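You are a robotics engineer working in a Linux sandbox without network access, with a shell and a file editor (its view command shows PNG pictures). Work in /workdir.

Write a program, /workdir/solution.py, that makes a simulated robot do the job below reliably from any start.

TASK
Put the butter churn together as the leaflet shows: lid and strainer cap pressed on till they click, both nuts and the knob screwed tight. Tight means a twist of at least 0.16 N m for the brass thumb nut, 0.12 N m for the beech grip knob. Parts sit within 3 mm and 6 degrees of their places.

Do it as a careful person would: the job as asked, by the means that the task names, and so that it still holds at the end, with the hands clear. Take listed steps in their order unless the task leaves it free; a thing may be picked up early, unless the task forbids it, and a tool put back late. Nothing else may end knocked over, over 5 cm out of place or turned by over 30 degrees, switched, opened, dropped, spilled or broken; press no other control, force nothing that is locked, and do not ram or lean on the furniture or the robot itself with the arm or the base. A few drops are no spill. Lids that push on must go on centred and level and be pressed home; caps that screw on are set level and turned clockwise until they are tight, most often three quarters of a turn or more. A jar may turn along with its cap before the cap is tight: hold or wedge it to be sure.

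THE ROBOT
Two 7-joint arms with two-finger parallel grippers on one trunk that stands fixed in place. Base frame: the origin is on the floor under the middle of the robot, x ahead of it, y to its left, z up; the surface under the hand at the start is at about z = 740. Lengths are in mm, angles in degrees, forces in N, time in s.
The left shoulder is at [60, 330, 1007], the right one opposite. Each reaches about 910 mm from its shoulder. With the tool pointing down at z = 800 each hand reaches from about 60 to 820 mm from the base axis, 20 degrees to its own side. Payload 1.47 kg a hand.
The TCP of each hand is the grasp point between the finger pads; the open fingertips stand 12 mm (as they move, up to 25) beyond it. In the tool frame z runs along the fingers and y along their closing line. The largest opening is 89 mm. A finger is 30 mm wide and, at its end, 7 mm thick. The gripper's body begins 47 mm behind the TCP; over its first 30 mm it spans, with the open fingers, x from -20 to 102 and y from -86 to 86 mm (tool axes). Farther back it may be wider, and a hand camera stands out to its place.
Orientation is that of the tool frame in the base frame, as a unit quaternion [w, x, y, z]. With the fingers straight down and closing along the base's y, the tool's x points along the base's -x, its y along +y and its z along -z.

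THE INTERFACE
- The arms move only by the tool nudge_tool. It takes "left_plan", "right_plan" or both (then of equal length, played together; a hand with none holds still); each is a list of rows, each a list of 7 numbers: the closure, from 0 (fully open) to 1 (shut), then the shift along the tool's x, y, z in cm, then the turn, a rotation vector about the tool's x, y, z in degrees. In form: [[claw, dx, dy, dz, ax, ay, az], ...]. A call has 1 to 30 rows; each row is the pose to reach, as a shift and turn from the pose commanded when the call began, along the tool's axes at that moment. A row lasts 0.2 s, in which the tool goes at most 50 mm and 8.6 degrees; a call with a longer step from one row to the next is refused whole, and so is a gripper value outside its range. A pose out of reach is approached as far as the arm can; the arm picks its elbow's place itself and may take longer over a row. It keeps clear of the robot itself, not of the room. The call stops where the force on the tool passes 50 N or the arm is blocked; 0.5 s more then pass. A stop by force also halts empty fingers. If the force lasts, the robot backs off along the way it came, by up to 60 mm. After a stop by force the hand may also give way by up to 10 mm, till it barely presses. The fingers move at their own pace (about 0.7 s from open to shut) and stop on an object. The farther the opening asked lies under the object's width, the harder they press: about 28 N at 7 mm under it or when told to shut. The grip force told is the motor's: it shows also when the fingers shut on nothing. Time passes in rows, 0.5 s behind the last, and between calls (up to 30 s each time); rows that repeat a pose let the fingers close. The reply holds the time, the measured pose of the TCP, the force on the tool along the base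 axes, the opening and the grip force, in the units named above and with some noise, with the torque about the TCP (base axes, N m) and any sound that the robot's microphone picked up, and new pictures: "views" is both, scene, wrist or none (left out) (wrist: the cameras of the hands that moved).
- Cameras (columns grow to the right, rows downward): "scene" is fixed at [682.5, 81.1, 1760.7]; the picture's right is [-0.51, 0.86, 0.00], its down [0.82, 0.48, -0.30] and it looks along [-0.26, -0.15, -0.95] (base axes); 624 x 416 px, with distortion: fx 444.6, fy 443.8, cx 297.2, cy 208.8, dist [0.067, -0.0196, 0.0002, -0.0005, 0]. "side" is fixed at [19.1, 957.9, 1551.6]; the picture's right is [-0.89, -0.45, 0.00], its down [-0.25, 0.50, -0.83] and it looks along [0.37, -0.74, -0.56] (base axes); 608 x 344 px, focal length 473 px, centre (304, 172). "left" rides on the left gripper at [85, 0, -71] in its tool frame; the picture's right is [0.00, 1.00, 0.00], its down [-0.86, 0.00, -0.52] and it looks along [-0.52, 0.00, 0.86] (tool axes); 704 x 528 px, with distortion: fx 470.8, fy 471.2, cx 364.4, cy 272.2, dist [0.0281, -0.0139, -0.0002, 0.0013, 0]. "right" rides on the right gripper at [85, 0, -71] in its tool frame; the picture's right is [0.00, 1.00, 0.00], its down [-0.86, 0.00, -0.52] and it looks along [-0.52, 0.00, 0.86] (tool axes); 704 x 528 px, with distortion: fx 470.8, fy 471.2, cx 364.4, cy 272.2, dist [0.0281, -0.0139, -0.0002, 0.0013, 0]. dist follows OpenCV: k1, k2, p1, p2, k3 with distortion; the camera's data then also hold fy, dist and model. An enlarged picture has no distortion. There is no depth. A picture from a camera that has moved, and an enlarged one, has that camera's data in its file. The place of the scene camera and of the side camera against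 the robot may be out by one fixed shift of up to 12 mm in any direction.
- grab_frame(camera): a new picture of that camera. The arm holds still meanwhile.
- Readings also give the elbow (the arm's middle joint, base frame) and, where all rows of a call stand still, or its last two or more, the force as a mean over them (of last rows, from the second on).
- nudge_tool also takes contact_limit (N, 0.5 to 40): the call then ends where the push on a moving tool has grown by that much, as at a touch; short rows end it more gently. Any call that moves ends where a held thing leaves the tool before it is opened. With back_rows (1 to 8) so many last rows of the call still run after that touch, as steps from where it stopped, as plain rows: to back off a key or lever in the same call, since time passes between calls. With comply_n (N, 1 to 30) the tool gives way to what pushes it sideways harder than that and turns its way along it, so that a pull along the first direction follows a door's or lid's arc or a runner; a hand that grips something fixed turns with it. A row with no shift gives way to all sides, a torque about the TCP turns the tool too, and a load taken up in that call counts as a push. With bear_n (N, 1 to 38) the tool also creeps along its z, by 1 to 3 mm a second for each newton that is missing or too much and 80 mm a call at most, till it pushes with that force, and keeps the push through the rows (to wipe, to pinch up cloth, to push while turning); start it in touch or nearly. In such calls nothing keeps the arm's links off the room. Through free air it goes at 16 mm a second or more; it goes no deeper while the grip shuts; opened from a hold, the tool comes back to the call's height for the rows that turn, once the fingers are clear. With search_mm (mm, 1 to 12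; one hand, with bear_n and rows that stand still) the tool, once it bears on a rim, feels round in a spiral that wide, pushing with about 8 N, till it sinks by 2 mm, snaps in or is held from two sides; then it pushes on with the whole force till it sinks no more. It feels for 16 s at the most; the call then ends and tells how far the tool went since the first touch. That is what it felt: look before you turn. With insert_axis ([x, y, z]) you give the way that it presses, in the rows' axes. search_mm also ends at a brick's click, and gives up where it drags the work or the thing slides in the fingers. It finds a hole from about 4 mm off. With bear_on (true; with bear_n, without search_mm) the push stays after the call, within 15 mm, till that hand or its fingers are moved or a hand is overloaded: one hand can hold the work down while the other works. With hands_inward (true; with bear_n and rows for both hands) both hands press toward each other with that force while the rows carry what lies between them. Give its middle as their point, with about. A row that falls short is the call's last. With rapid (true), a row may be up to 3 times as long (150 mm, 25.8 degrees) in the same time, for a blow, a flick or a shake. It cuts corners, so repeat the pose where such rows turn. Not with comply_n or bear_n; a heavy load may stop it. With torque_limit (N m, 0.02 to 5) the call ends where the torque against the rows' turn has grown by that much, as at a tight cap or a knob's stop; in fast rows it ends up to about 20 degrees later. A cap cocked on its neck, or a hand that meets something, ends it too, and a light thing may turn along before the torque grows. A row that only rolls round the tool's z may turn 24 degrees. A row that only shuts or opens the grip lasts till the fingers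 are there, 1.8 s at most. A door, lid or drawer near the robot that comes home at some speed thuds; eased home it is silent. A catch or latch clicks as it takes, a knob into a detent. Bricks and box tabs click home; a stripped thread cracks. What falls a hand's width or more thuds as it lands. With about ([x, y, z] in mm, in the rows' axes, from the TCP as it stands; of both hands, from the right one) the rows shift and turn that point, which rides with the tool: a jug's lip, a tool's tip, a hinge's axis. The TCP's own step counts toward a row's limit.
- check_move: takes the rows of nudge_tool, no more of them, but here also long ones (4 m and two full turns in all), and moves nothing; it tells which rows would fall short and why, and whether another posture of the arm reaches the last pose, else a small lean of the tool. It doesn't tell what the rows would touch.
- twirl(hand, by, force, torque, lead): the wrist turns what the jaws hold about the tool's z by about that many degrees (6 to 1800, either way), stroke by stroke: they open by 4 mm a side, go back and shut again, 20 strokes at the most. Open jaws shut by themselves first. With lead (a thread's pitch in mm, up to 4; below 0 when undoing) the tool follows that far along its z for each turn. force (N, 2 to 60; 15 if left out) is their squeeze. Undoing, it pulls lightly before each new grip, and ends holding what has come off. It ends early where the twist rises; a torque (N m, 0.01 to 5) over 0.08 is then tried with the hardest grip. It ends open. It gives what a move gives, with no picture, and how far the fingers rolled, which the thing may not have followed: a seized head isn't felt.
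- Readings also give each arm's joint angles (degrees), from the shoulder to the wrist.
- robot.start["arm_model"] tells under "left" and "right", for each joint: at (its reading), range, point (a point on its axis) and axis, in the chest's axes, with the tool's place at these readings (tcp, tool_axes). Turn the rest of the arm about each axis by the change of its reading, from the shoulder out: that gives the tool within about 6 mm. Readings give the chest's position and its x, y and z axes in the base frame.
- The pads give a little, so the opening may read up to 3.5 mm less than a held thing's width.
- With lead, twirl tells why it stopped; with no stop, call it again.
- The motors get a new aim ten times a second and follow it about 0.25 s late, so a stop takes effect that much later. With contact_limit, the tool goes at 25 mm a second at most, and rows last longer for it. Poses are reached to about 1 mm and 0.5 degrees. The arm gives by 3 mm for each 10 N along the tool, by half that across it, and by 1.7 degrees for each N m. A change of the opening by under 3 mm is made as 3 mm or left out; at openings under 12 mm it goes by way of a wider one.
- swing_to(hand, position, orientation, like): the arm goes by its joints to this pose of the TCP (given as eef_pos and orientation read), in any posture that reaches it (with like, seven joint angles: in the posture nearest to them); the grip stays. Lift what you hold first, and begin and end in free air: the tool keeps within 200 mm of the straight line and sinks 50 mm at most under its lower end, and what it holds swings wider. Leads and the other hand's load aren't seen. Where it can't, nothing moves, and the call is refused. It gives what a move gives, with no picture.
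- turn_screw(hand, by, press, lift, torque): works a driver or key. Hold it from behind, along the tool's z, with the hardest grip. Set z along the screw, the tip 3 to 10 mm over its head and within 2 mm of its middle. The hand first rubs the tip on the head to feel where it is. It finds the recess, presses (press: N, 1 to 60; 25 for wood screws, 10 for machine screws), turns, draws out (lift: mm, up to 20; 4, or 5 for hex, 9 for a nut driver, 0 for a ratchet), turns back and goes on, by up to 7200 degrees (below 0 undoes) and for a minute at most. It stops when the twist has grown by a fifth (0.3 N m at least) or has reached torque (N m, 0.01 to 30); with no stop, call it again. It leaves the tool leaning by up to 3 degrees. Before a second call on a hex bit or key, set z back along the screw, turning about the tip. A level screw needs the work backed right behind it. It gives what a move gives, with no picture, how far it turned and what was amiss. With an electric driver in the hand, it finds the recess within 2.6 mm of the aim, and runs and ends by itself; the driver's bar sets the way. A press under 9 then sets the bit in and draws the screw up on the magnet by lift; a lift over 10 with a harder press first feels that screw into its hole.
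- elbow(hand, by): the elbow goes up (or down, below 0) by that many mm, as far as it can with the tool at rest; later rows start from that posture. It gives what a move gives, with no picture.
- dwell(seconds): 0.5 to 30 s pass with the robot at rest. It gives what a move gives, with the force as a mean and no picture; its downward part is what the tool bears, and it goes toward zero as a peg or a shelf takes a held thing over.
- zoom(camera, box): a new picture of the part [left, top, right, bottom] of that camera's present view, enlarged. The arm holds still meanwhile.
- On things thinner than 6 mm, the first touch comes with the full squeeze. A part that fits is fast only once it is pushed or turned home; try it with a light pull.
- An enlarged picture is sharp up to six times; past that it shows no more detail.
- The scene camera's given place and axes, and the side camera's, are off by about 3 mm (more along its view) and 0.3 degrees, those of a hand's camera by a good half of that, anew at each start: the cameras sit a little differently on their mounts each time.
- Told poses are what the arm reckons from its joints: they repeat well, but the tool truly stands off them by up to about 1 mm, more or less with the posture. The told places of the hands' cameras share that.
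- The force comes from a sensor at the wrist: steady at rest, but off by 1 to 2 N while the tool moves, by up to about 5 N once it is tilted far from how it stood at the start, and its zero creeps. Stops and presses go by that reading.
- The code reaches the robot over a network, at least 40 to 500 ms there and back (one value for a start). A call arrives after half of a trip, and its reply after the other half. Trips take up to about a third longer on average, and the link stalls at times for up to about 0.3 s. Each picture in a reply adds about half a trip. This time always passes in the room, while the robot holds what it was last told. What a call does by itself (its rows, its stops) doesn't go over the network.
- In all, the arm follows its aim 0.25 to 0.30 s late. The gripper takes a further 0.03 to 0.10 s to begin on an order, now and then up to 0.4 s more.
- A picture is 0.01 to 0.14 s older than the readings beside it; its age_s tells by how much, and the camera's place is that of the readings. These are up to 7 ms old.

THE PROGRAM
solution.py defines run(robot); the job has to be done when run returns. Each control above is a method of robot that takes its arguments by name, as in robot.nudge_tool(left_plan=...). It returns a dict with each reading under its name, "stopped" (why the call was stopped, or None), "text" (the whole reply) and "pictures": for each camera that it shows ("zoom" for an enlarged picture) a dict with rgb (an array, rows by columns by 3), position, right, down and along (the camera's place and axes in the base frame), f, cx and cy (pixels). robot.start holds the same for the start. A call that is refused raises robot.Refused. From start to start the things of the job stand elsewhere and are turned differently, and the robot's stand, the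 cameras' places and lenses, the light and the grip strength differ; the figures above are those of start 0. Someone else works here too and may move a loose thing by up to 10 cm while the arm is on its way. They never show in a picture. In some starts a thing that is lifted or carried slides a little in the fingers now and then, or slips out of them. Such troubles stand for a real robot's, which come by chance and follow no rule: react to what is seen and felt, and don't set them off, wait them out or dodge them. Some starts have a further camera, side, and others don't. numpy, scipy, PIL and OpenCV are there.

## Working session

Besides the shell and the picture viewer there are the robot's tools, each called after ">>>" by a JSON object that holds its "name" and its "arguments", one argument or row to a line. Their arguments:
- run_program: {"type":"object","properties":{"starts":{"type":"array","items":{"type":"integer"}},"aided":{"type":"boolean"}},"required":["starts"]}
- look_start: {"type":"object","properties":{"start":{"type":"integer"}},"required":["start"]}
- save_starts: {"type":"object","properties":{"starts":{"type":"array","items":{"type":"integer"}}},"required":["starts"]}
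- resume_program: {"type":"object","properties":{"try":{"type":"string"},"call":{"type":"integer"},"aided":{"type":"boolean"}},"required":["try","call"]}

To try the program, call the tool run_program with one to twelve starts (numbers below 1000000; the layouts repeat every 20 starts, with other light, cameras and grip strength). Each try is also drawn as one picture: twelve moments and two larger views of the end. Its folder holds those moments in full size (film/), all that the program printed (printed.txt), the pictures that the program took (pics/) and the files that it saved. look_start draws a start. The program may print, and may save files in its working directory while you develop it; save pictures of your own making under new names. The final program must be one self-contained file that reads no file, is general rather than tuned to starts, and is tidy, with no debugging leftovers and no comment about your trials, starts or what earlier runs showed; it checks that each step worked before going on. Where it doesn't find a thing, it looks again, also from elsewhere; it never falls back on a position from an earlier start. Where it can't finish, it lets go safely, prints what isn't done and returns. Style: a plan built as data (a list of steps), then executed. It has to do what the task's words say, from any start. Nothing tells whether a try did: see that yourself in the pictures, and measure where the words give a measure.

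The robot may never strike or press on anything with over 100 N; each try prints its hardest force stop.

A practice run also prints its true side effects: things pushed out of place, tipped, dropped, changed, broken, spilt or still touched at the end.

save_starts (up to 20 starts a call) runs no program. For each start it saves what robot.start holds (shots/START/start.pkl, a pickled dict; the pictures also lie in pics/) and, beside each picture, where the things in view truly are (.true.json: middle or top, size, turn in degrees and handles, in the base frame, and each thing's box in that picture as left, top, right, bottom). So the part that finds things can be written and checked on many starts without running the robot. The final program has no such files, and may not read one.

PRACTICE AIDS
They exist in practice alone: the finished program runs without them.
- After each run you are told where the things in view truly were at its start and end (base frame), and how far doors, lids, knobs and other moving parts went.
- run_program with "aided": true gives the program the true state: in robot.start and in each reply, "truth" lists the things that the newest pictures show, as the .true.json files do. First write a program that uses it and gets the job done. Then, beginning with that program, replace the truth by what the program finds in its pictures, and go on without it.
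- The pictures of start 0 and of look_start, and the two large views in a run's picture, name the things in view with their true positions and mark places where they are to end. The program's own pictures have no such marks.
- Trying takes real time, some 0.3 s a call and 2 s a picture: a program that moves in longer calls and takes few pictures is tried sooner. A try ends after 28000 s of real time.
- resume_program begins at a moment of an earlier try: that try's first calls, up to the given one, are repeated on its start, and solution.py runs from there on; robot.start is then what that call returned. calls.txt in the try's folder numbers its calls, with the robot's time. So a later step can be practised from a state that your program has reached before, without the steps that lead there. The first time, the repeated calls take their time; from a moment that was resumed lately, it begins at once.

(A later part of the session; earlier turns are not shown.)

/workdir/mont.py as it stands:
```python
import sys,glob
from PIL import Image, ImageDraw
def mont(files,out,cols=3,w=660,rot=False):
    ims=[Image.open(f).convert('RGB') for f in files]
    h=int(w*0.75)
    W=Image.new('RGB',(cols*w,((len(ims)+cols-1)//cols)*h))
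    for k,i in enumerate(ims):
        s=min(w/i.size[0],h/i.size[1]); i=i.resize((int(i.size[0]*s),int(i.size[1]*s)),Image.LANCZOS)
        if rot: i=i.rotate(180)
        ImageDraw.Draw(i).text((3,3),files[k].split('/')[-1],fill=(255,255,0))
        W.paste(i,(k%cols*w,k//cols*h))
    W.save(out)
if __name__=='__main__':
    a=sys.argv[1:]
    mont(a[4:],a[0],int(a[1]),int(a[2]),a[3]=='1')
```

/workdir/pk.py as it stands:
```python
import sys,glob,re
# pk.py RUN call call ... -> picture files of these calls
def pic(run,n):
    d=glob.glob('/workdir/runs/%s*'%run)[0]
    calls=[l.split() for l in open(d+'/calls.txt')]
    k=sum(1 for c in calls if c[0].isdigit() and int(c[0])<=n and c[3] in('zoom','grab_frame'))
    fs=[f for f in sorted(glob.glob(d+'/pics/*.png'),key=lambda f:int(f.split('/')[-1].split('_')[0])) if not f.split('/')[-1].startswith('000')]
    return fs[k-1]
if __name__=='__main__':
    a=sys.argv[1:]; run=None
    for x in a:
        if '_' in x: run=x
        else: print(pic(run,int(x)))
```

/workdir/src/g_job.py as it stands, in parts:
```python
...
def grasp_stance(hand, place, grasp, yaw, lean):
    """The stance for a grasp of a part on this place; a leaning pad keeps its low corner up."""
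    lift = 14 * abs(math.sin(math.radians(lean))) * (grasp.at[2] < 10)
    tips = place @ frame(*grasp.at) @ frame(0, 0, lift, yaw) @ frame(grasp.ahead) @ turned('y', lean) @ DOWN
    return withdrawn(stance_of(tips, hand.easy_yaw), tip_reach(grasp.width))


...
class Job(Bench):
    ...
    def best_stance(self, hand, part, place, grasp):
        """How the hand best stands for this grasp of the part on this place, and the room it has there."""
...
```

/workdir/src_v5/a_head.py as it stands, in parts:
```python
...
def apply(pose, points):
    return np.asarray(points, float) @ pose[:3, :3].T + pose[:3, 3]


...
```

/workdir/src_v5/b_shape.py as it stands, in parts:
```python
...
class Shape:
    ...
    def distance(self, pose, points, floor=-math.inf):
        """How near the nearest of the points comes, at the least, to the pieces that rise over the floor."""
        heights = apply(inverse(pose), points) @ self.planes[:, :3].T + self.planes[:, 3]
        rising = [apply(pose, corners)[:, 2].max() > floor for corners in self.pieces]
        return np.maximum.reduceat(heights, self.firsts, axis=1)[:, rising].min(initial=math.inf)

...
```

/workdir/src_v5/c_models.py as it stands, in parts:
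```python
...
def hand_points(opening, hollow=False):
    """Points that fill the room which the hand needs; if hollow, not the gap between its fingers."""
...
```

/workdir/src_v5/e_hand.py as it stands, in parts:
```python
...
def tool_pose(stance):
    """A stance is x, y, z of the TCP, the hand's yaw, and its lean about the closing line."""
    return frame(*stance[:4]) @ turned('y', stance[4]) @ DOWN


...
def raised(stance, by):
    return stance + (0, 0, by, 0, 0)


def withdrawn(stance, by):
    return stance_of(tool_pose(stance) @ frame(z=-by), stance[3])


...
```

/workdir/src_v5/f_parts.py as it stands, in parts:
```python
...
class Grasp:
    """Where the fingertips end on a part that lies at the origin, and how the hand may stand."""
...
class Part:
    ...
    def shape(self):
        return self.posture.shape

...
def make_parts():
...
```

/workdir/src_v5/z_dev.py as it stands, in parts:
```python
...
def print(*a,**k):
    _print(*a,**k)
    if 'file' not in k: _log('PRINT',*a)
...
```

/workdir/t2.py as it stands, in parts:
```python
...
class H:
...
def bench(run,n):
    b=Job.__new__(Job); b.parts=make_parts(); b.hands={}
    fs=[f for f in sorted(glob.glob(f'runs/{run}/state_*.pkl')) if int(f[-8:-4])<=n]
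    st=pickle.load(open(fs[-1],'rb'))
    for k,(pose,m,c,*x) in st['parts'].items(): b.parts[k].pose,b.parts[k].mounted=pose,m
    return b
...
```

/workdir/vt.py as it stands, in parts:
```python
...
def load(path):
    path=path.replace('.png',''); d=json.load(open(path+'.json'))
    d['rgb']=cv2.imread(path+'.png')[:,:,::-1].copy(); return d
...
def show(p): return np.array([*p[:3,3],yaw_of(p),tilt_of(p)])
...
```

```bash
cd /workdir; ls start0/pics; python3 - <<'E'
import json
d=json.load(open('shots/0/pics/000_scene.true.json')) if __import__('os').path.exists('shots/0/pics/000_scene.true.json') else None
print(type(d), (d.keys() if isinstance(d,dict) else len(d)))
for t in (d['things'] if isinstance(d,dict) else d)[:3]: print(t)
if isinstance(d,dict):
    for k in d:
        if k!='things': print(k,d[k])
E
ls pics | head -30
```

```text
000_left.json
000_left.png
000_right.json
000_right.png
000_scene.json
000_scene.png
000_side.json
000_side.png
<class 'dict'> dict_keys(['time_s', 'things'])
{'name': 'glass churn jar', 'centre': [532.0, 14.0, 811.0], 'size': [116.0, 116.0, 142.0], 'yaw': -103.0, 'tilt': 0, 'foot_top_z': [740.0, 882.0], 'box': [274, 239, 331, 300]}
{'name': 'beech dasher', 'centre': [439.0, 204.0, 828.0], 'size': [76.0, 76.0, 164.0], 'yaw': -76.0, 'tilt': 0, 'foot_top_z': [746.0, 910.0], 'box': [380, 257, 422, 295]}
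{'name': 'brass washer', 'centre': [582.0, -298.0, 755.0], 'size': [23.0, 22.0, 3.0], 'yaw': -59.0, 'tilt': 0, 'foot_top_z': [754.0, 757.0], 'box': [170, 220, 180, 230]}
time_s 0.0
```

View /workdir/start0/pics/000_scene.png

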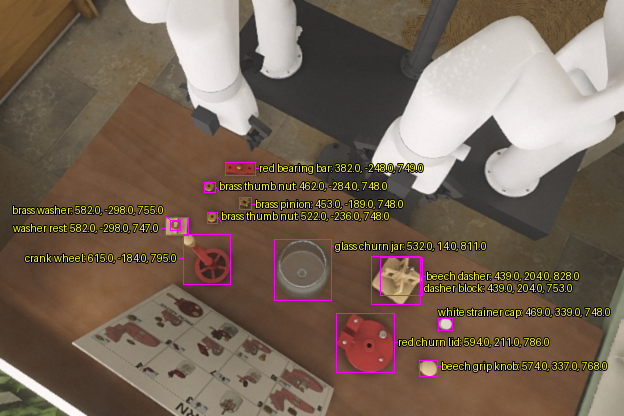

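```bash
cd /workdir; for r in 060_start213 060_start216 059_start208 059_start211; do n=$(./lg $r | grep "found leaflet" | head -1 | awk '{print $1}'); python3 pk.py $r $n; done > /tmp/fl; cat /tmp/fl; python3 mont.py /tmp/l.png 2 800 0 $(cat /tmp/fl)
```

```text
/workdir/runs/060_start213/pics/012_zoom.png
/workdir/runs/060_start216/pics/017_zoom.png
/workdir/runs/059_start208/pics/015_zoom.png
/workdir/runs/059_start211/pics/015_zoom.png
```

View /tmp/l.png

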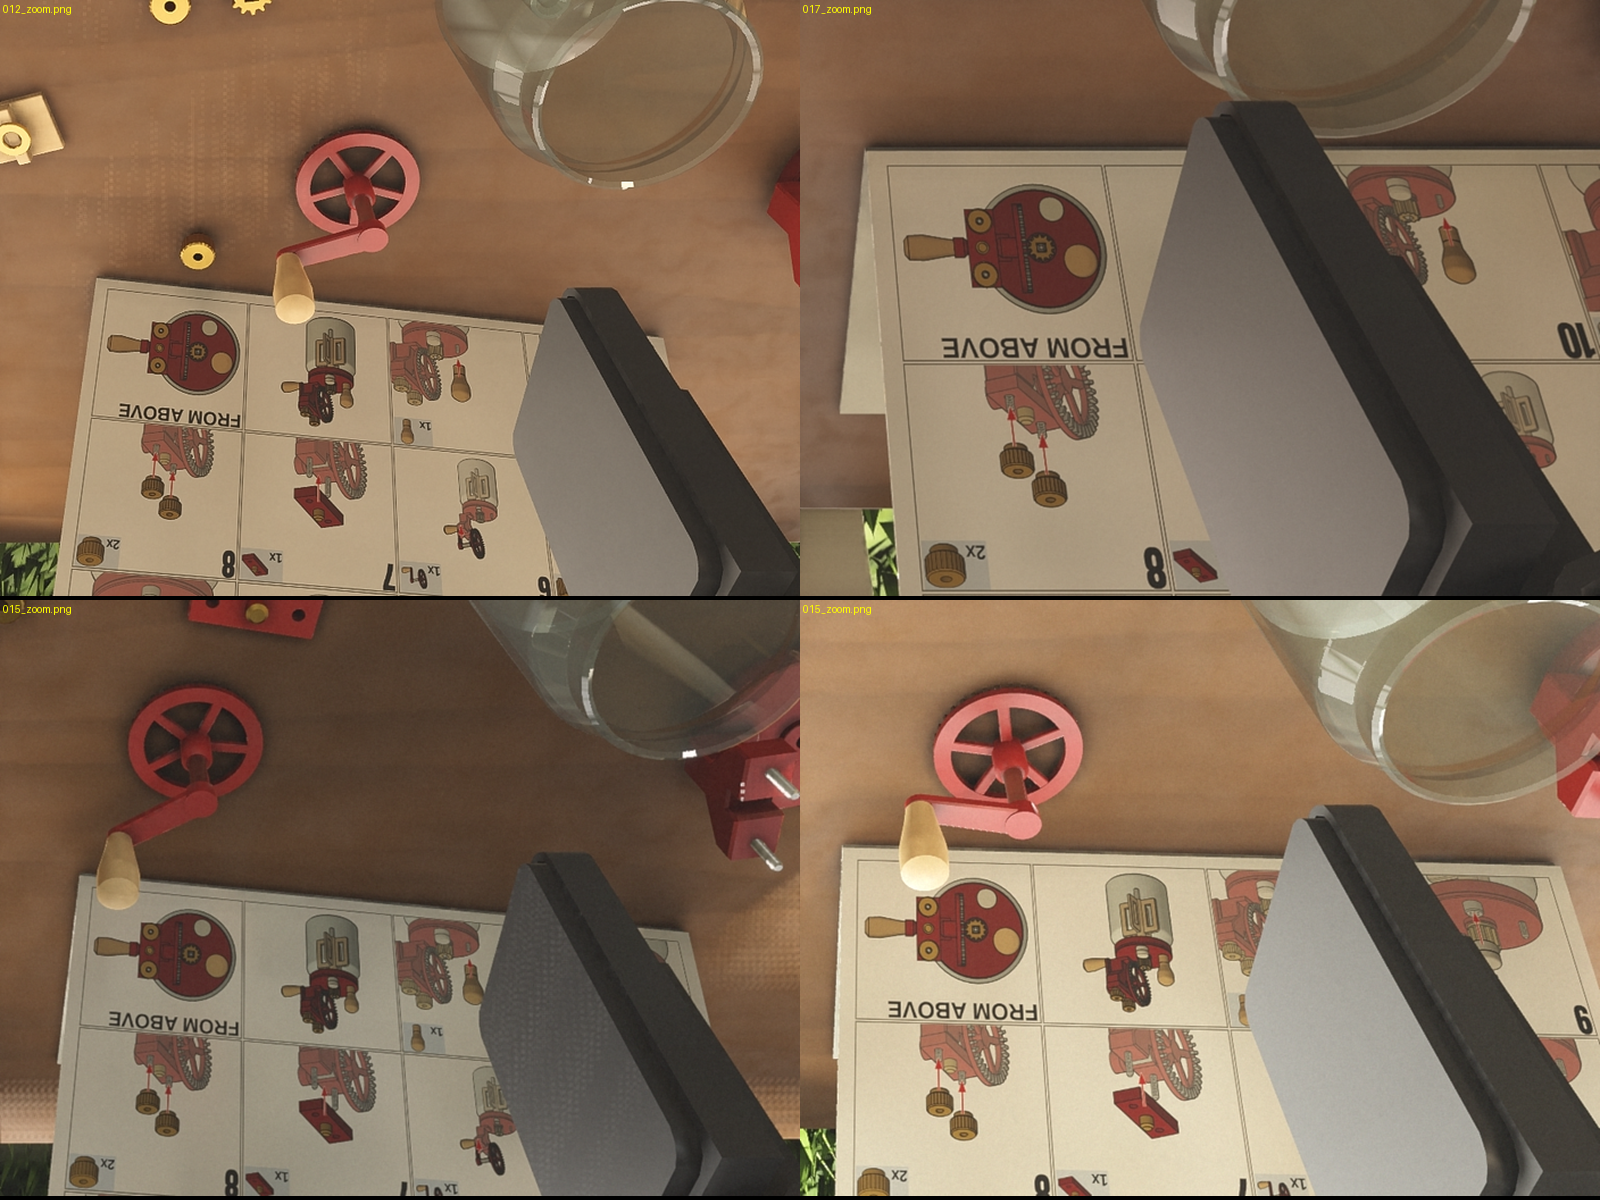

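>>> {"name": "run_program", "arguments": {
  "starts": [219,220,221,222,223,224]
}}

```text
start 219: the program ran to its end; ended at 1014 s after 561 calls; force stops 0; side effects: none; picture: runs/061_start219/film.png
truly, at the start (base frame, mm): glass churn jar middle [487.0, 5.0, 811.0], turned -114.0 degrees; beech dasher middle [433.0, 225.0, 828.0], turned -59.0 degrees; brass washer middle [635.0, -294.0, 755.0], turned -105.0 degrees; brass pinion middle [353.0, -55.0, 748.0], turned -97.0 degrees; crank wheel middle [641.0, -104.0, 795.0], turned -61.0 degrees; red bearing bar middle [353.0, -235.0, 749.0], turned -5.0 degrees; red churn lid middle [632.0, 222.0, 786.0], turned -90.0 degrees; brass thumb nut middle [467.0, -193.0, 748.0], turned -104.0 degrees; brass thumb nut middle [517.0, -288.0, 748.0], turned -76.0 degrees; white strainer cap middle [510.0, 321.0, 748.0], turned -54.0 degrees; beech grip knob middle [607.0, 332.0, 768.0], turned -66.0 degrees; dasher block middle [433.0, 225.0, 753.0], turned -79.0 degrees
truly, at the end (base frame, mm): glass churn jar middle [488.0, 5.0, 811.0], turned -111.0 degrees; beech dasher middle [488.0, 5.0, 830.0], turned 4.0 degrees; brass washer middle [488.0, 5.0, 892.0], turned -12.0 degrees; brass pinion middle [488.0, 5.0, 901.0], turned -176.0 degrees; crank wheel middle [490.0, -62.0, 925.0], turned 2.0 degrees; red bearing bar middle [490.0, -47.0, 951.0], turned -88.0 degrees; red churn lid middle [488.0, 0.0, 917.0], turned -88.0 degrees; brass thumb nut middle [514.0, -47.0, 960.0], turned -21.0 degrees; brass thumb nut middle [466.0, -48.0, 960.0], turned -111.0 degrees; white strainer cap middle [453.0, 18.0, 895.0], turned 85.0 degrees; beech grip knob middle [499.0,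 40.0, 914.0], turned 60.0 degrees; dasher block middle [433.0, 225.0, 753.0], turned -79.0 degrees; washer rest middle [635.0, -294.0, 747.0], turned -105.0 degrees
The churn is put together.

start 220: the program ran to its end; ended at 1086 s after 603 calls; force stops 0; side effects: none; picture: runs/061_start220/film.png
truly, at the start (base frame, mm): glass churn jar middle [532.0, 14.0, 811.0], turned -103.0 degrees; beech dasher middle [439.0, 204.0, 828.0], turned -76.0 degrees; brass washer middle [582.0, -298.0, 755.0], turned -59.0 degrees; brass pinion middle [453.0, -189.0, 748.0], turned -87.0 degrees; crank wheel middle [615.0, -184.0, 795.0], turned -106.0 degrees; red bearing bar middle [382.0, -248.0, 749.0], turned 28.0 degrees; red churn lid middle [594.0, 211.0, 786.0], turned -90.0 degrees; brass thumb nut middle [522.0, -236.0, 748.0], turned -106.0 degrees; brass thumb nut middle [462.0, -284.0, 748.0], turned -97.0 degrees; white strainer cap middle [469.0, 339.0, 748.0], turned -98.0 degrees; beech grip knob middle [574.0, 337.0, 768.0], turned -126.0 degrees; dasher block middle [439.0, 204.0, 753.0], turned -96.0 degrees; washer rest middle [582.0, -298.0, 747.0], turned -59.0 degrees; leaflet middle [798.0, -20.0, 873.0], turned -91.0 degrees
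truly, at the end (base frame, mm): glass churn jar middle [533.0, 14.0, 811.0], turned -102.0 degrees; beech dasher middle [533.0, 15.0, 830.0], turned -87.0 degrees; brass washer middle [533.0, 14.0, 892.0], turned 166.0 degrees; brass pinion middle [533.0, 15.0, 901.0], turned 4.0 degrees; crank wheel middle [536.0, -53.0, 925.0], turned -25.0 degrees; red bearing bar middle [536.0, -39.0, 951.0], turned 93.0 degrees; red churn lid middle [533.0, 9.0, 917.0], turned -87.0 degrees; brass thumb nut middle [511.0, -40.0, 960.0], turned -141.0 degrees; brass thumb nut middle [559.0, -38.0, 960.0], turned -134.0 degrees; white strainer cap middle [497.0, 27.0, 895.0], turned 56.0 degrees; beech grip knob middle [543.0, 49.0, 914.0], turned 47.0 degrees; dasher block middle [438.0, 204.0, 753.0], turned -96.0 degrees; washer rest middle [582.0, -298.0, 747.0], turned -59.0 degrees
Trouble: the knob slipped out of the fingers.
The churn is put together.

start 221: the program ran to its end; ended at 440 s after 269 calls; force stops 0; side effects: none; picture: runs/061_start221/film.png
truly, at the start (base frame, mm): glass churn jar middle [523.0, 17.0, 811.0], turned -96.0 degrees; beech dasher middle [463.0, 158.0, 828.0], turned -48.0 degrees; brass washer middle [533.0, -271.0, 755.0], turned -84.0 degrees; brass pinion middle [439.0, -172.0, 748.0], turned -114.0 degrees; crank wheel middle [526.0, -146.0, 795.0], turned -94.0 degrees; red bearing bar middle [375.0, -124.0, 749.0], turned 33.0 degrees; red churn lid middle [628.0, 282.0, 786.0], turned -89.0 degrees; brass thumb nut middle [586.0, -245.0, 748.0], turned -108.0 degrees; brass thumb nut middle [526.0, -331.0, 748.0], turned -101.0 degrees; white strainer cap middle [378.0, 259.0, 748.0], turned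 -63.0 degrees; beech grip knob middle [510.0, 333.0, 768.0], turned -97.0 degrees; dasher block middle [463.0, 158.0, 753.0], turned -68.0 degrees; washer rest middle [533.0, -271.0, 747.0], turned -84.0 degrees
truly, at the end (base frame, mm): glass churn jar middle [523.0, 17.0, 811.0], turned -96.0 degrees; beech dasher middle [523.0, 17.0, 830.0], turned 2.0 degrees; brass washer middle [533.0, -271.0, 755.0], turned -84.0 degrees; brass pinion middle [439.0, -172.0, 748.0], turned -114.0 degrees; crank wheel middle [526.0, -146.0, 795.0], turned -94.0 degrees; red bearing bar middle [375.0, -124.0, 749.0], turned 33.0 degrees; red churn lid middle [600.0, 214.0, 801.0], turned -102.0 degrees; brass thumb nut middle [586.0, -245.0, 748.0], turned -108.0 degrees; brass thumb nut middle [526.0, -331.0, 748.0], turned -101.0 degrees; white strainer cap middle [378.0, 259.0, 748.0], turned -63.0 degrees; beech grip knob middle [510.0, 333.0, 768.0], turned -97.0 degrees; washer rest middle [533.0, -271.0, 747.0], turned -84.0 degrees; dasher block middle [462.0, 158.0, 753.0], turned -68.0 degrees
Trouble: the lid slipped out of the fingers.
Trouble: something is in the way of the left hand.
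Trouble: something is in the way of the left hand.
Trouble: something is in the way of the left hand.
Trouble: something is in the way of the left hand.
Trouble: something is in the way of the left hand.
Trouble: something is in the way of the left hand.
Trouble: something is in the way of the left hand.
Not done: put on: lid.
Not done: press home: lid.
Not done: put on: washer.
Not done: put on: pinion.
Not done: put on: crank wheel.
Not done: put on: bearing bar.
Not done: put on: first nut.
Not done: screw tight: first nut.
Not done: put on: second nut.
Not done: screw tight: second nut.
Not done: put on: strainer cap.
Not done: press home: strainer cap.
Not done: put on: knob.
Not done: screw tight: knob.

start 222: the program ran to its end; ended at 1025 s after 546 calls; force stops 0; side effects: none; picture: runs/061_start222/film.png
truly, at the start (base frame, mm): glass churn jar middle [510.0, 39.0, 811.0], turned -95.0 degrees; beech dasher middle [493.0, 227.0, 828.0], turned -95.0 degrees; brass washer middle [694.0, -306.0, 755.0], turned -67.0 degrees; brass pinion middle [479.0, -148.0, 748.0], turned -83.0 degrees; crank wheel middle [610.0, -161.0, 795.0], turned -94.0 degrees; red bearing bar middle [382.0, -207.0, 749.0], turned 14.0 degrees; red churn lid middle [628.0, 244.0, 786.0], turned -91.0 degrees; brass thumb nut middle [450.0, -292.0, 748.0], turned -107.0 degrees; brass thumb nut middle [475.0, -341.0, 748.0], turned -61.0 degrees; white strainer cap middle [558.0, 362.0, 748.0], turned -72.0 degrees; beech grip knob middle [387.0, 365.0, 768.0], turned -94.0 degrees; dasher block middle [493.0, 227.0, 753.0], turned -115.0 degrees
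truly, at the end (base frame, mm): glass churn jar middle [511.0, 39.0, 811.0], turned -95.0 degrees; beech dasher middle [511.0, 39.0, 830.0], turned -88.0 degrees; brass washer middle [511.0, 39.0, 892.0], turned 18.0 degrees; brass pinion middle [512.0, 39.0, 901.0], turned 2.0 degrees; crank wheel middle [514.0, -28.0, 925.0], turned 11.0 degrees; red bearing bar middle [514.0, -14.0, 951.0], turned -88.0 degrees; red churn lid middle [512.0, 34.0, 917.0], turned -87.0 degrees; brass thumb nut middle [490.0, -15.0, 960.0], turned -77.0 degrees; brass thumb nut middle [538.0, -13.0, 960.0], turned -96.0 degrees; white strainer cap middle [476.0, 51.0, 895.0], turned 66.0 degrees; beech grip knob middle [522.0, 74.0, 914.0], turned 31.0 degrees; dasher block middle [493.0, 227.0, 753.0], turned -115.0 degrees
The churn is put together.

start 223: the program ran to its end; ended at 1136 s after 579 calls; force stops 0; side effects: none; picture: runs/061_start223/film.png
truly, at the start (base frame, mm): glass churn jar middle [519.0, 27.0, 811.0], turned -104.0 degrees; beech dasher middle [393.0, 186.0, 828.0], turned -77.0 degrees; brass washer middle [629.0, -327.0, 755.0], turned -78.0 degrees; brass pinion middle [367.0, -34.0, 748.0], turned -110.0 degrees; crank wheel middle [636.0, -176.0, 795.0], turned -94.0 degrees; red bearing bar middle [551.0, -129.0, 749.0], turned 19.0 degrees; red churn lid middle [614.0, 208.0, 786.0], turned -80.0 degrees; brass thumb nut middle [482.0, -278.0, 748.0], turned -101.0 degrees; brass thumb nut middle [531.0, -273.0, 748.0], turned -112.0 degrees; white strainer cap middle [442.0, 301.0, 748.0], turned -60.0 degrees; beech grip knob middle [514.0, 398.0, 768.0], turned -64.0 degrees; dasher block middle [393.0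, 186.0, 753.0], turned -97.0 degrees
truly, at the end (base frame, mm): glass churn jar middle [519.0, 28.0, 811.0], turned -103.0 degrees; beech dasher middle [519.0, 28.0, 830.0], turned -88.0 degrees; brass washer middle [519.0, 28.0, 892.0], turned 2.0 degrees; brass pinion middle [520.0, 27.0, 901.0], turned -88.0 degrees; crank wheel middle [521.0, -40.0, 925.0], turned 3.0 degrees; red bearing bar middle [521.0, -24.0, 951.0], turned 92.0 degrees; red churn lid middle [519.0, 23.0, 917.0], turned -88.0 degrees; brass thumb nut middle [545.0, -24.0, 960.0], turned -138.0 degrees; brass thumb nut middle [497.0, -26.0, 960.0], turned -146.0 degrees; white strainer cap middle [484.0, 40.0, 895.0], turned 77.0 degrees; beech grip knob middle [530.0, 62.0, 914.0], turned 64.0 degrees; dasher block middle [393.0, 186.0, 753.0], turned -97.0 degrees; washer rest middle [629.0, -327.0, 747.0], turned -78.0 degrees
Trouble: the crank wheel is not between the fingers.
The churn is put together.

start 224: the program ran to its end; ended at 1145 s after 557 calls; force stops 0; side effects: none; picture: runs/061_start224/film.png
truly, at the start (base frame, mm): glass churn jar middle [481.0, 15.0, 811.0], turned -92.0 degrees; beech dasher middle [383.0, 223.0, 828.0], turned -80.0 degrees; brass washer middle [607.0, -257.0, 755.0], turned -105.0 degrees; brass pinion middle [456.0, -95.0, 748.0], turned -99.0 degrees; crank wheel middle [565.0, -127.0, 795.0], turned -112.0 degrees; red bearing bar middle [388.0, -164.0, 749.0], turned 15.0 degrees; red churn lid middle [625.0, 304.0, 786.0], turned -90.0 degrees; brass thumb nut middle [465.0, -250.0, 748.0], turned -98.0 degrees; brass thumb nut middle [399.0, -326.0, 748.0], turned -115.0 degrees; white strainer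 cap middle [505.0, 296.0, 748.0], turned -119.0 degrees; beech grip knob middle [406.0, 329.0, 768.0], turned -86.0 degrees; dasher block middle [383.0, 223.0, 753.0], turned -100.0 degrees; washer rest middle [607.0, -257.0, 747.0], turned -105.0 degrees; leaflet middle [788.0, 9.0, 873.0], turned -85.0 degrees
truly, at the end (base frame, mm): glass churn jar middle [481.0, 15.0, 811.0], turned -93.0 degrees; beech dasher middle [481.0, 15.0, 830.0], turned -91.0 degrees; brass washer middle [482.0, 15.0, 892.0], turned -16.0 degrees; brass pinion middle [482.0, 15.0, 901.0], turned 89.0 degrees; crank wheel middle [478.0, -53.0, 925.0], turned 177.0 degrees; red bearing bar middle [479.0, -38.0, 951.0], turned -93.0 degrees; red churn lid middle [481.0, 10.0, 917.0], turned -92.0 degrees; brass thumb nut middle [455.0, -37.0, 960.0], turned -161.0 degrees; brass thumb nut middle [503.0, -39.0, 960.0], turned -156.0 degrees; white strainer cap middle [447.0, 30.0, 895.0], turned 30.0 degrees; beech grip knob middle [495.0, 48.0, 914.0], turned 36.0 degrees; dasher block middle [383.0, 224.0, 753.0], turned -100.0 degrees; washer rest middle [607.0, -257.0, 747.0], turned -105.0 degrees
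The churn is put together.
```

```bash
cd /workdir; ./lg 061_start221 230 | awk '$1>=58 && $1<=150' | grep -v -E "found (jar|block|knob|strainer)" | sed 's/ J \[.*//'; ./lg 061_start221 | grep -E "found lid" | awk '{print $1}' | tr '\n' ' '
```

```text
 58 94 STEP put_on ('lid',)
 58 94 choose lid tilt 0 [18.0] [631.5 234.6 807.7 181.3 0. ]
 63 101 sight lid 0.86 [629.1 287.5 740.5 -88.9 0. ] 
 63 101 choose lid tilt 0 [18.0] [630.1 234.4 807.9 181.1 0. ]
 66 107 sight lid 0.82 [629.1 287.4 740.6 -89.1 0. ] 
 67 109 took lid w 25.9 drawn [0. 0. 0.]
 69 113 SLIP lid [630. 235.2 1021.1 181.4 -0. ] nudge_tool
 69 113 left [] the held thing left the tool; ['heard: thud'] [630. 235.2 1021.1 181.4 -0. ] F [0.1 0.2 -0.1] w 0.0
 69 113 PRINT Trouble: the lid slipped out of the fingers.
 82 122 MISS lid 0.18 [523.2 16.7 897.1 -12. 0.2] 
 83 122 found lid 0.12 0.26 0.58 0.15 [611.6 258.6 805.3 -15.7 90. ] 
 83 122 STEP put_on ('lid',)
 83 122 choose lid tilt 90 [-25.6, 18.0] [597.9 196. 759.6 76.7 0. ]
 86 141 found lid 0.14 0.22 0.69 0.58 0.58 0.58 0.58 0.10 [611.3 258.8 806. 27.3 90.2] 
 86 141 choose lid tilt 90 [-25.7, 18.0] [597. 196.5 760. 76.8 -0.2]
 89 152 left ['contact_limit'] touch[] [597.9 196.4 780. 76.4 -0.4] F [0.3 -0.1 0.4] w 80.8
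 89 152 PRINT Trouble: something is in the way of the left hand.
 99 164 none jar 0.00 [523.2 16.5 740.1 1.7 0. ] 
 100 164 none jar 0.09 [420.5 479.2 740. -0. 0. ] 
 101 164 none jar 0.09 [584.7 479.3 740. -0. 0. ] 
 102 164 none jar 0.09 [809.8 560.7 740. -0.2 0. ] 
 103 164 none jar 0.06 [444.3 585. 740. -0. 0. ] 
 104 164 none jar 0.07 [514. 575.6 740. -0. 0. ] 
 105 164 none jar 0.07 [440.4 571.3 740. -0.1 0. ] 
 106 164 none block 0.00 [462.9 158.3 740.1 21.8 0. ] 
 108 164 found lid 0.11 0.14 0.57 0.12 [611.6 258.9 805.7 -9.5 90. ] 
 114 177 none jar 0.09 [523.2 16.5 740.1 1.7 0. ] 
 115 177 none jar 0.09 [485.6 149.6 740. 0. 0. ] 
 116 177 none jar 0.10 [355.7 503.5 740. 0.1 0. ] 
 117 177 none jar 0.10 [335.5 503.7 740. 0.1 0. ] 
 118 177 none jar 0.08 [469.7 145. 740. 0.1 0. ] 
 119 177 none jar 0.07 [460.8 159.5 740. 0.1 0. ] 
 120 177 none jar 0.08 [425.7 200.5 740. -0.2 0. ] 
 124 185 STEP put_on ('lid',)
 124 185 choose lid tilt 90 [-25.7, 18.0] [597.7 196.5 759.9 76.7 -0. ]
 127 191 found lid 0.13 0.19 0.67 0.57 0.57 0.57 0.57 0.11 [611.4 258.7 806.1 22.7 90.2] 
 127 191 choose lid tilt 90 [-26.0, 18.0] [597.2 196.5 760.1 76.8 -0.2]
 130 202 left ['contact_limit'] touch[] [597.8 196.3 780.2 76.5 -0.3] F [0.2 0.1 0.3] w 80.8
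 130 202 PRINT Trouble: something is in the way of the left hand.
 140 214 none jar 0.06 [523.9 16.9 740.3 1.5 0. ] 
 141 214 none jar 0.10 [356.4 503.1 740. -0.4 0. ] 
 142 214 none jar 0.10 [336.5 503.3 740. -0.2 0. ] 
 143 214 none jar 0.09 [484.4 154.1 740. -0.3 0. ] 
 144 214 none jar 0.09 [461.7 159.3 740. -0.1 0. ] 
 145 214 none jar 0.09 [470.3 145.1 740. 0. 0. ] 
 146 214 none jar 0.08 [425.1 200.9 740. 0.2 0. ] 
 147 214 none block 0.31 [358.6 575.6 740. 0.1 0. ] 
 149 214 found lid 0.13 0.19 0.65 0.11 [612.3 258.7 806.4 14.9 90.3] 
31 83 86 108 127 149 158 173 178 211 216 231 236 251 258 
```

```bash
cd /workdir; python3 mont.py /tmp/l.png 3 620 0 $(python3 pk.py 061_start221 83 86 108 149 173 216); tail -3 runs/061_start221/printed.txt; ./lg 061_start221 | grep -E "choose|touch" | tail -12 | cut -c1-120
```

```text
Not done: press home: strainer cap.
Not done: put on: knob.
Not done: screw tight: knob.
 175 258 choose lid tilt 90 [-25.0, 18.0] [597.6 195.8 761. 77. -0. ]
 178 267 choose lid tilt 90 [-26.3, 18.0] [597.1 196.2 760.1 76.9 -0.2]
 181 278 left ['contact_limit'] touch[] [597.4 195.7 780.6 76.9 -0.2] F [-0.5 0.4 1.8] w 80.8 J [14. 30. -0. 109. -0. 41
 213 336 choose lid tilt 90 [-25.4, 18.0] [597.2 196.1 760.6 76.8 -0.1]
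 216 344 choose lid tilt 90 [-26.2, 18.0] [597.3 196.2 760.1 76.9 -0.2]
 219 355 left ['contact_limit'] touch[] [596.9 196.3 780.5 76.9 -0.5] F [-0.1 0.2 0.3] w 80.8 J [38. 33. -26. 108. 20. 4
 233 368 choose lid tilt 90 [-25.4, 18.0] [598.1 196.2 760.6 76.8 -0. ]
 236 378 choose lid tilt 90 [-26.4, 18.0] [597.1 196.2 760.1 76.8 -0.2]
 239 389 left ['contact_limit'] touch[] [597.7 195.5 780. 76.9 -0.5] F [-0.4 -0.3 0.8] w 80.8 J [37. 33. -25. 108. 19. 4
 255 411 choose lid tilt 90 [-25.8, 18.0] [597.6 196.3 759.7 76.8 0.1]
 258 416 choose lid tilt 90 [-26.1, 18.0] [596.8 196.2 760.1 76.9 -0.1]
 261 426 left ['contact_limit'] touch[] [597.1 195.8 780.5 76.6 -0.2] F [0. -0.5 0.9] w 80.8 J [55. 42. -47. 106. 39. 50
```

View /tmp/l.png

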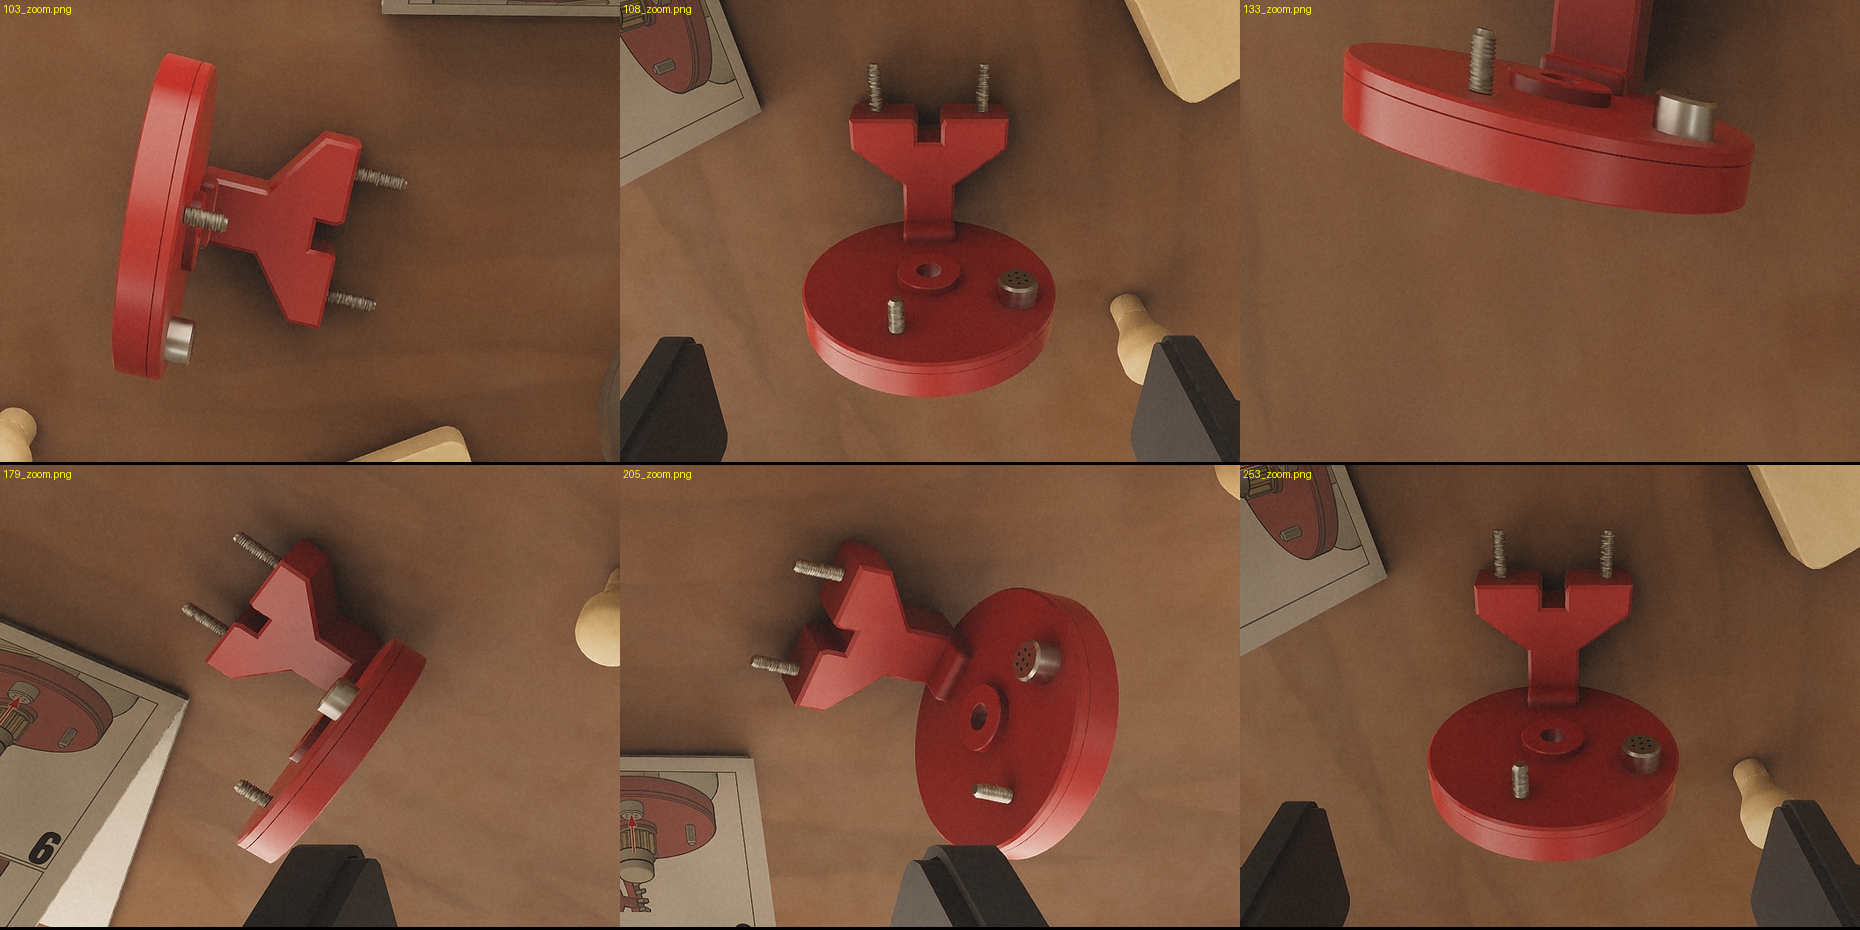

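```bash
cd /workdir; cat > /tmp/t4.py <<'E'
__name__='x'
exec(open('t2.py').read())
h=H(np.eye(4),'left')
seen=set()
for name,part in make_parts().items():
    if name=='second nut': continue
    for pi,po in enumerate(part.postures):
        if name=='pinion' and pi>1: continue
        for gi,g in enumerate(po.grasps):
            out=[]
            for lean in g.leans:
                worst=99;body=99
                for yaw in g.yaws:
                    st=grasp_stance(h,np.eye(4),g,yaw,lean)
                    pts=hand_points(g.opening,hollow=True)
                    path=[withdrawn(st,d) if g.slants else raised(st,d) for d in range(0,100,5)]
                    P=np.vstack([apply(tool_pose(s),pts) for s in path])
                    worst=min(worst,po.shape.distance(po.pose,P))
                out.append('%d:%.0f'%(lean,worst))
            if name in('lid','dasher','crank wheel') or min(float(o.split(':')[1]) for o in out)<2.5: print(name,po.tilt,gi,'w',g.width,'ahead',g.ahead,out)
E
python3 /tmp/t4.py
```

```text
dasher 0 0 w 10 ahead 0 ['0:1']
dasher 0 1 w 8.5 ahead 0 ['0:4']
dasher 90 0 w 10 ahead 0 ['-30:5']
dasher 90 1 w 10 ahead 0 ['-15:4']
dasher 90 2 w 10 ahead 0 ['0:5']
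dasher 90 3 w 57 ahead 0 ['0:5', '25:4', '-25:4']
dasher 90 4 w 66 ahead 0 ['0:5', '25:4', '-25:4']
dasher 90 5 w 57 ahead 18 ['0:5', '25:4', '-25:4']
dasher 90 6 w 66 ahead 18 ['0:5', '25:5', '-25:-0']
dasher 90 7 w 57 ahead -18 ['0:5', '25:4', '-25:4']
dasher 90 8 w 66 ahead -18 ['0:5', '25:-0', '-25:5']
dasher 109.3 0 w 10 ahead 0 ['-30:5']
dasher 109.3 1 w 10 ahead 0 ['-15:4']
dasher 109.3 2 w 10 ahead 0 ['0:4']
dasher 109.3 3 w 57 ahead 0 ['0:4', '25:4', '-25:4']
dasher 109.3 4 w 66 ahead 0 ['0:5', '25:1', '-25:1']
dasher 109.3 5 w 57 ahead 18 ['0:4', '25:4', '-25:4']
dasher 109.3 6 w 66 ahead 18 ['0:-1', '25:-0', '-25:-0']
dasher 109.3 7 w 57 ahead -18 ['0:4', '25:4', '-25:4']
dasher 109.3 8 w 66 ahead -18 ['0:-1', '25:-0', '-25:-0']
lid 0 0 w 26 ahead 0 ['0:3']
lid 0 1 w 26 ahead 0 ['20:2', '-20:2', '40:-1']
lid 72 0 w 70 ahead 0 ['-30:2']
lid 72 1 w 70 ahead 0 ['0:2', '-15:2']
lid 72 2 w 70 ahead 0 ['45:3']
lid 72 3 w 16 ahead 0 ['0:-1']
lid 90 0 w 70 ahead 0 ['-30:2']
lid 90 1 w 70 ahead 0 ['0:0', '-15:2']
lid 90 2 w 70 ahead 0 ['45:2']
lid 90 3 w 16 ahead 0 ['0:4']
lid 144.2 0 w 70 ahead 0 ['-30:2']
lid 144.2 1 w 70 ahead 0 ['0:1', '-15:2']
lid 144.2 2 w 70 ahead 0 ['45:2']
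knob 80 2 w 34 ahead 0 ['0:4', '25:2', '-25:2', '45:0']
knob 80 3 w 34 ahead 9 ['0:-1', '25:-2', '-25:1', '45:-3']
knob 80 4 w 34 ahead -9 ['0:-1', '25:1', '-25:-2', '45:4']
crank wheel 0 0 w 16 ahead 0 ['0:-8']
crank wheel 0 1 w 16 ahead 0 ['0:-8']
crank wheel 0 2 w 16 ahead 0 ['-20:6']
crank wheel 118.6 0 w 18 ahead 0 ['-30:4']
crank wheel 118.6 1 w 18 ahead 0 ['0:3', '15:3', '-15:3', '25:4', '-25:4']
crank wheel 118.6 0 w 18 ahead 0 ['-30:4']
crank wheel 118.6 1 w 18 ahead 0 ['0:3', '15:3', '-15:3', '25:4', '-25:4']
bearing bar 90 5 w 24 ahead 0 ['0:-1', '25:-4', '-25:-4', '45:-4']
bearing bar 90 6 w 24 ahead 9 ['0:-4', '25:-5', '-25:-5', '45:-4']
bearing bar 90 7 w 24 ahead -9 ['0:-4', '25:-5', '-25:-5', '45:-4']
bearing bar 134 5 w 30 ahead 0 ['0:-3', '25:-3', '-25:-3', '45:-3']
bearing bar 134 6 w 30 ahead 9 ['0:-4', '25:-4', '-25:-1', '45:-4']
bearing bar 134 7 w 30 ahead -9 ['0:-4', '25:-1', '-25:-4', '45:-0']
bearing bar 180 5 w 30 ahead 0 ['0:-2', '25:-4', '-25:-4', '45:-4']
bearing bar 180 6 w 30 ahead 9 ['0:-4', '25:-4', '-25:-4', '45:-4']
bearing bar 180 7 w 30 ahead -9 ['0:-4', '25:-4', '-25:-4', '45:-2']
```

```bash
cd /workdir; cat exp22.py; cat ed.py; cat > /tmp/t5.py <<'E'
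__name__='x'
exec(open('t2.py').read())
b=bench('061_start221',83); st=pickle.load(open('runs/061_start221/state_0083.pkl','rb'))
part=b.parts['lid']; part.posture=part.postures[st['parts']['lid'][3]]; h=H(np.eye(4),'left')
print(part.posture.tilt, show(part.place), show(b.parts['leaflet'].pose))
g=part.posture.grasps
for gr in [*g, Grasp(g[0].at,70,(180,),(-15,),mounts=False), Grasp(g[0].at,70,(180,),(-8,),mounts=False)]:
    print(gr.yaws,gr.leans,b.best_stance(h,part,part.place,gr))
E
python3 /tmp/t5.py
```

```text
import random as _rnd
_rnd.seed()
_TODO={n:_rnd.randint(*_ROWS.get(n,(8,12))) for n in _DROPS}
_play=Hand.play
def _p2(self,rows,**o):
    part=self.load
    if part and part.name in _TODO and self.grasp.mounts:
        k=_TODO[part.name]; _TODO[part.name]-=len(rows)
        if _TODO[part.name]<=0:
            del _TODO[part.name]
            _play(self,rows[:max(k,1)],**o)
            low=apply(self.pose@self.grip,part.shape.corners)[:,2].min()
            lean=_rnd.choice(_LEANS.get(part.name,[20,30,40]))+self.stance[4] if low>815 else 0
            if part.shape is LID and self.grip[0,0]*0+apply(self.grip,(0,0,0))[0]<0: lean=-lean
            st=self.stance
            if lean: _play(self,[[0,0,0,0,-lean*j/8,0] for j in range(1,9)])
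            self.load=None; w=self.opening; self.closure=1-(w+8)/FULL_OPENING; _play(self,[[0]*6]*2); self.closure=1.0
            _play(self,[[0,0,0,0,lean*j/8,0] for j in range(1,9)]); self.load=part
            self.call('grab_frame',camera='scene')
            _log('INJECT',part.name,'lean',lean,'low %.0f'%low,st,_truth(part.shape,frame(*st[:3])))
            raise Trouble(f'the {part.name} slipped out of the fingers')
    return _play(self,rows,**o)
Hand.play=_p2
_co=Job.carry_out
class _Stop(Exception): pass
_pr=print
def print(*a,**k):
    _pr(*a,**k)
    if 'file' not in k and 'Trouble' in str(a[0]):
        _S['tr']=_S.get('tr',0)+(3 if 'not found' in a[0] else 1)
        if _S['tr']>4: _S['tr']=-99; raise _Stop()
def _co2(self,*a):
    _S['tr']=0
    try: ok=_co(self,*a)
    except _Stop: ok=False
    if not ok:
        _log('GIVEUP',a[1:]); _pr('GIVEUP',a[1]); self.finish(); self.parts[a[1]].side='none'; PLAN_SKIP.add(a[1])
    return True
PLAN_SKIP=set()
def _co3(self,*a):
    return True if a[1] in PLAN_SKIP else _co2(self,*a)
Job.carry_out=_co3
def sub(f,*pairs):
    s=open('/workdir/src/'+f).read()
    for a,b in zip(pairs[::2],pairs[1::2]):
        assert s.count(a)==1,(f,a,s.count(a))
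        s=s.replace(a,b)
    open('/workdir/src/'+f,'w').write(s)
def between(f,a,b,new):
    s=open('/workdir/src/'+f).read(); i=s.index(a); j=s.index(b,i)
    open('/workdir/src/'+f,'w').write(s[:i]+new+s[j:])
90 [ 602.06  213.68  739.37 -103.29    0.95] [769.83 -36.6  740.23 -90.77   0.  ]
(180,) (-30,) (array([595.63, 187.07, 764.11,  76.71, -29.96]), np.float64(-25.550510129724103))
(180,) (0, -15) (array([597.87, 196.04, 759.58,  76.71,   0.04]), 18.0)
(0,) (45,) (array([594.7 , 183.35, 764.07, 256.71,  44.96]), np.float64(-16.323678233809908))
(90, 270) (0,) (array([608.67, 251.09, 870.43, 166.71,   0.95]), 18.0)
(180,) (-15,) (array([596.71, 191.4 , 762.58,  76.71, -14.96]), np.float64(-0.399709904767775))
(180,) (-8,) (array([597.24, 193.54, 761.35,  76.71,  -7.96]), np.float64(14.638148002808805))
```

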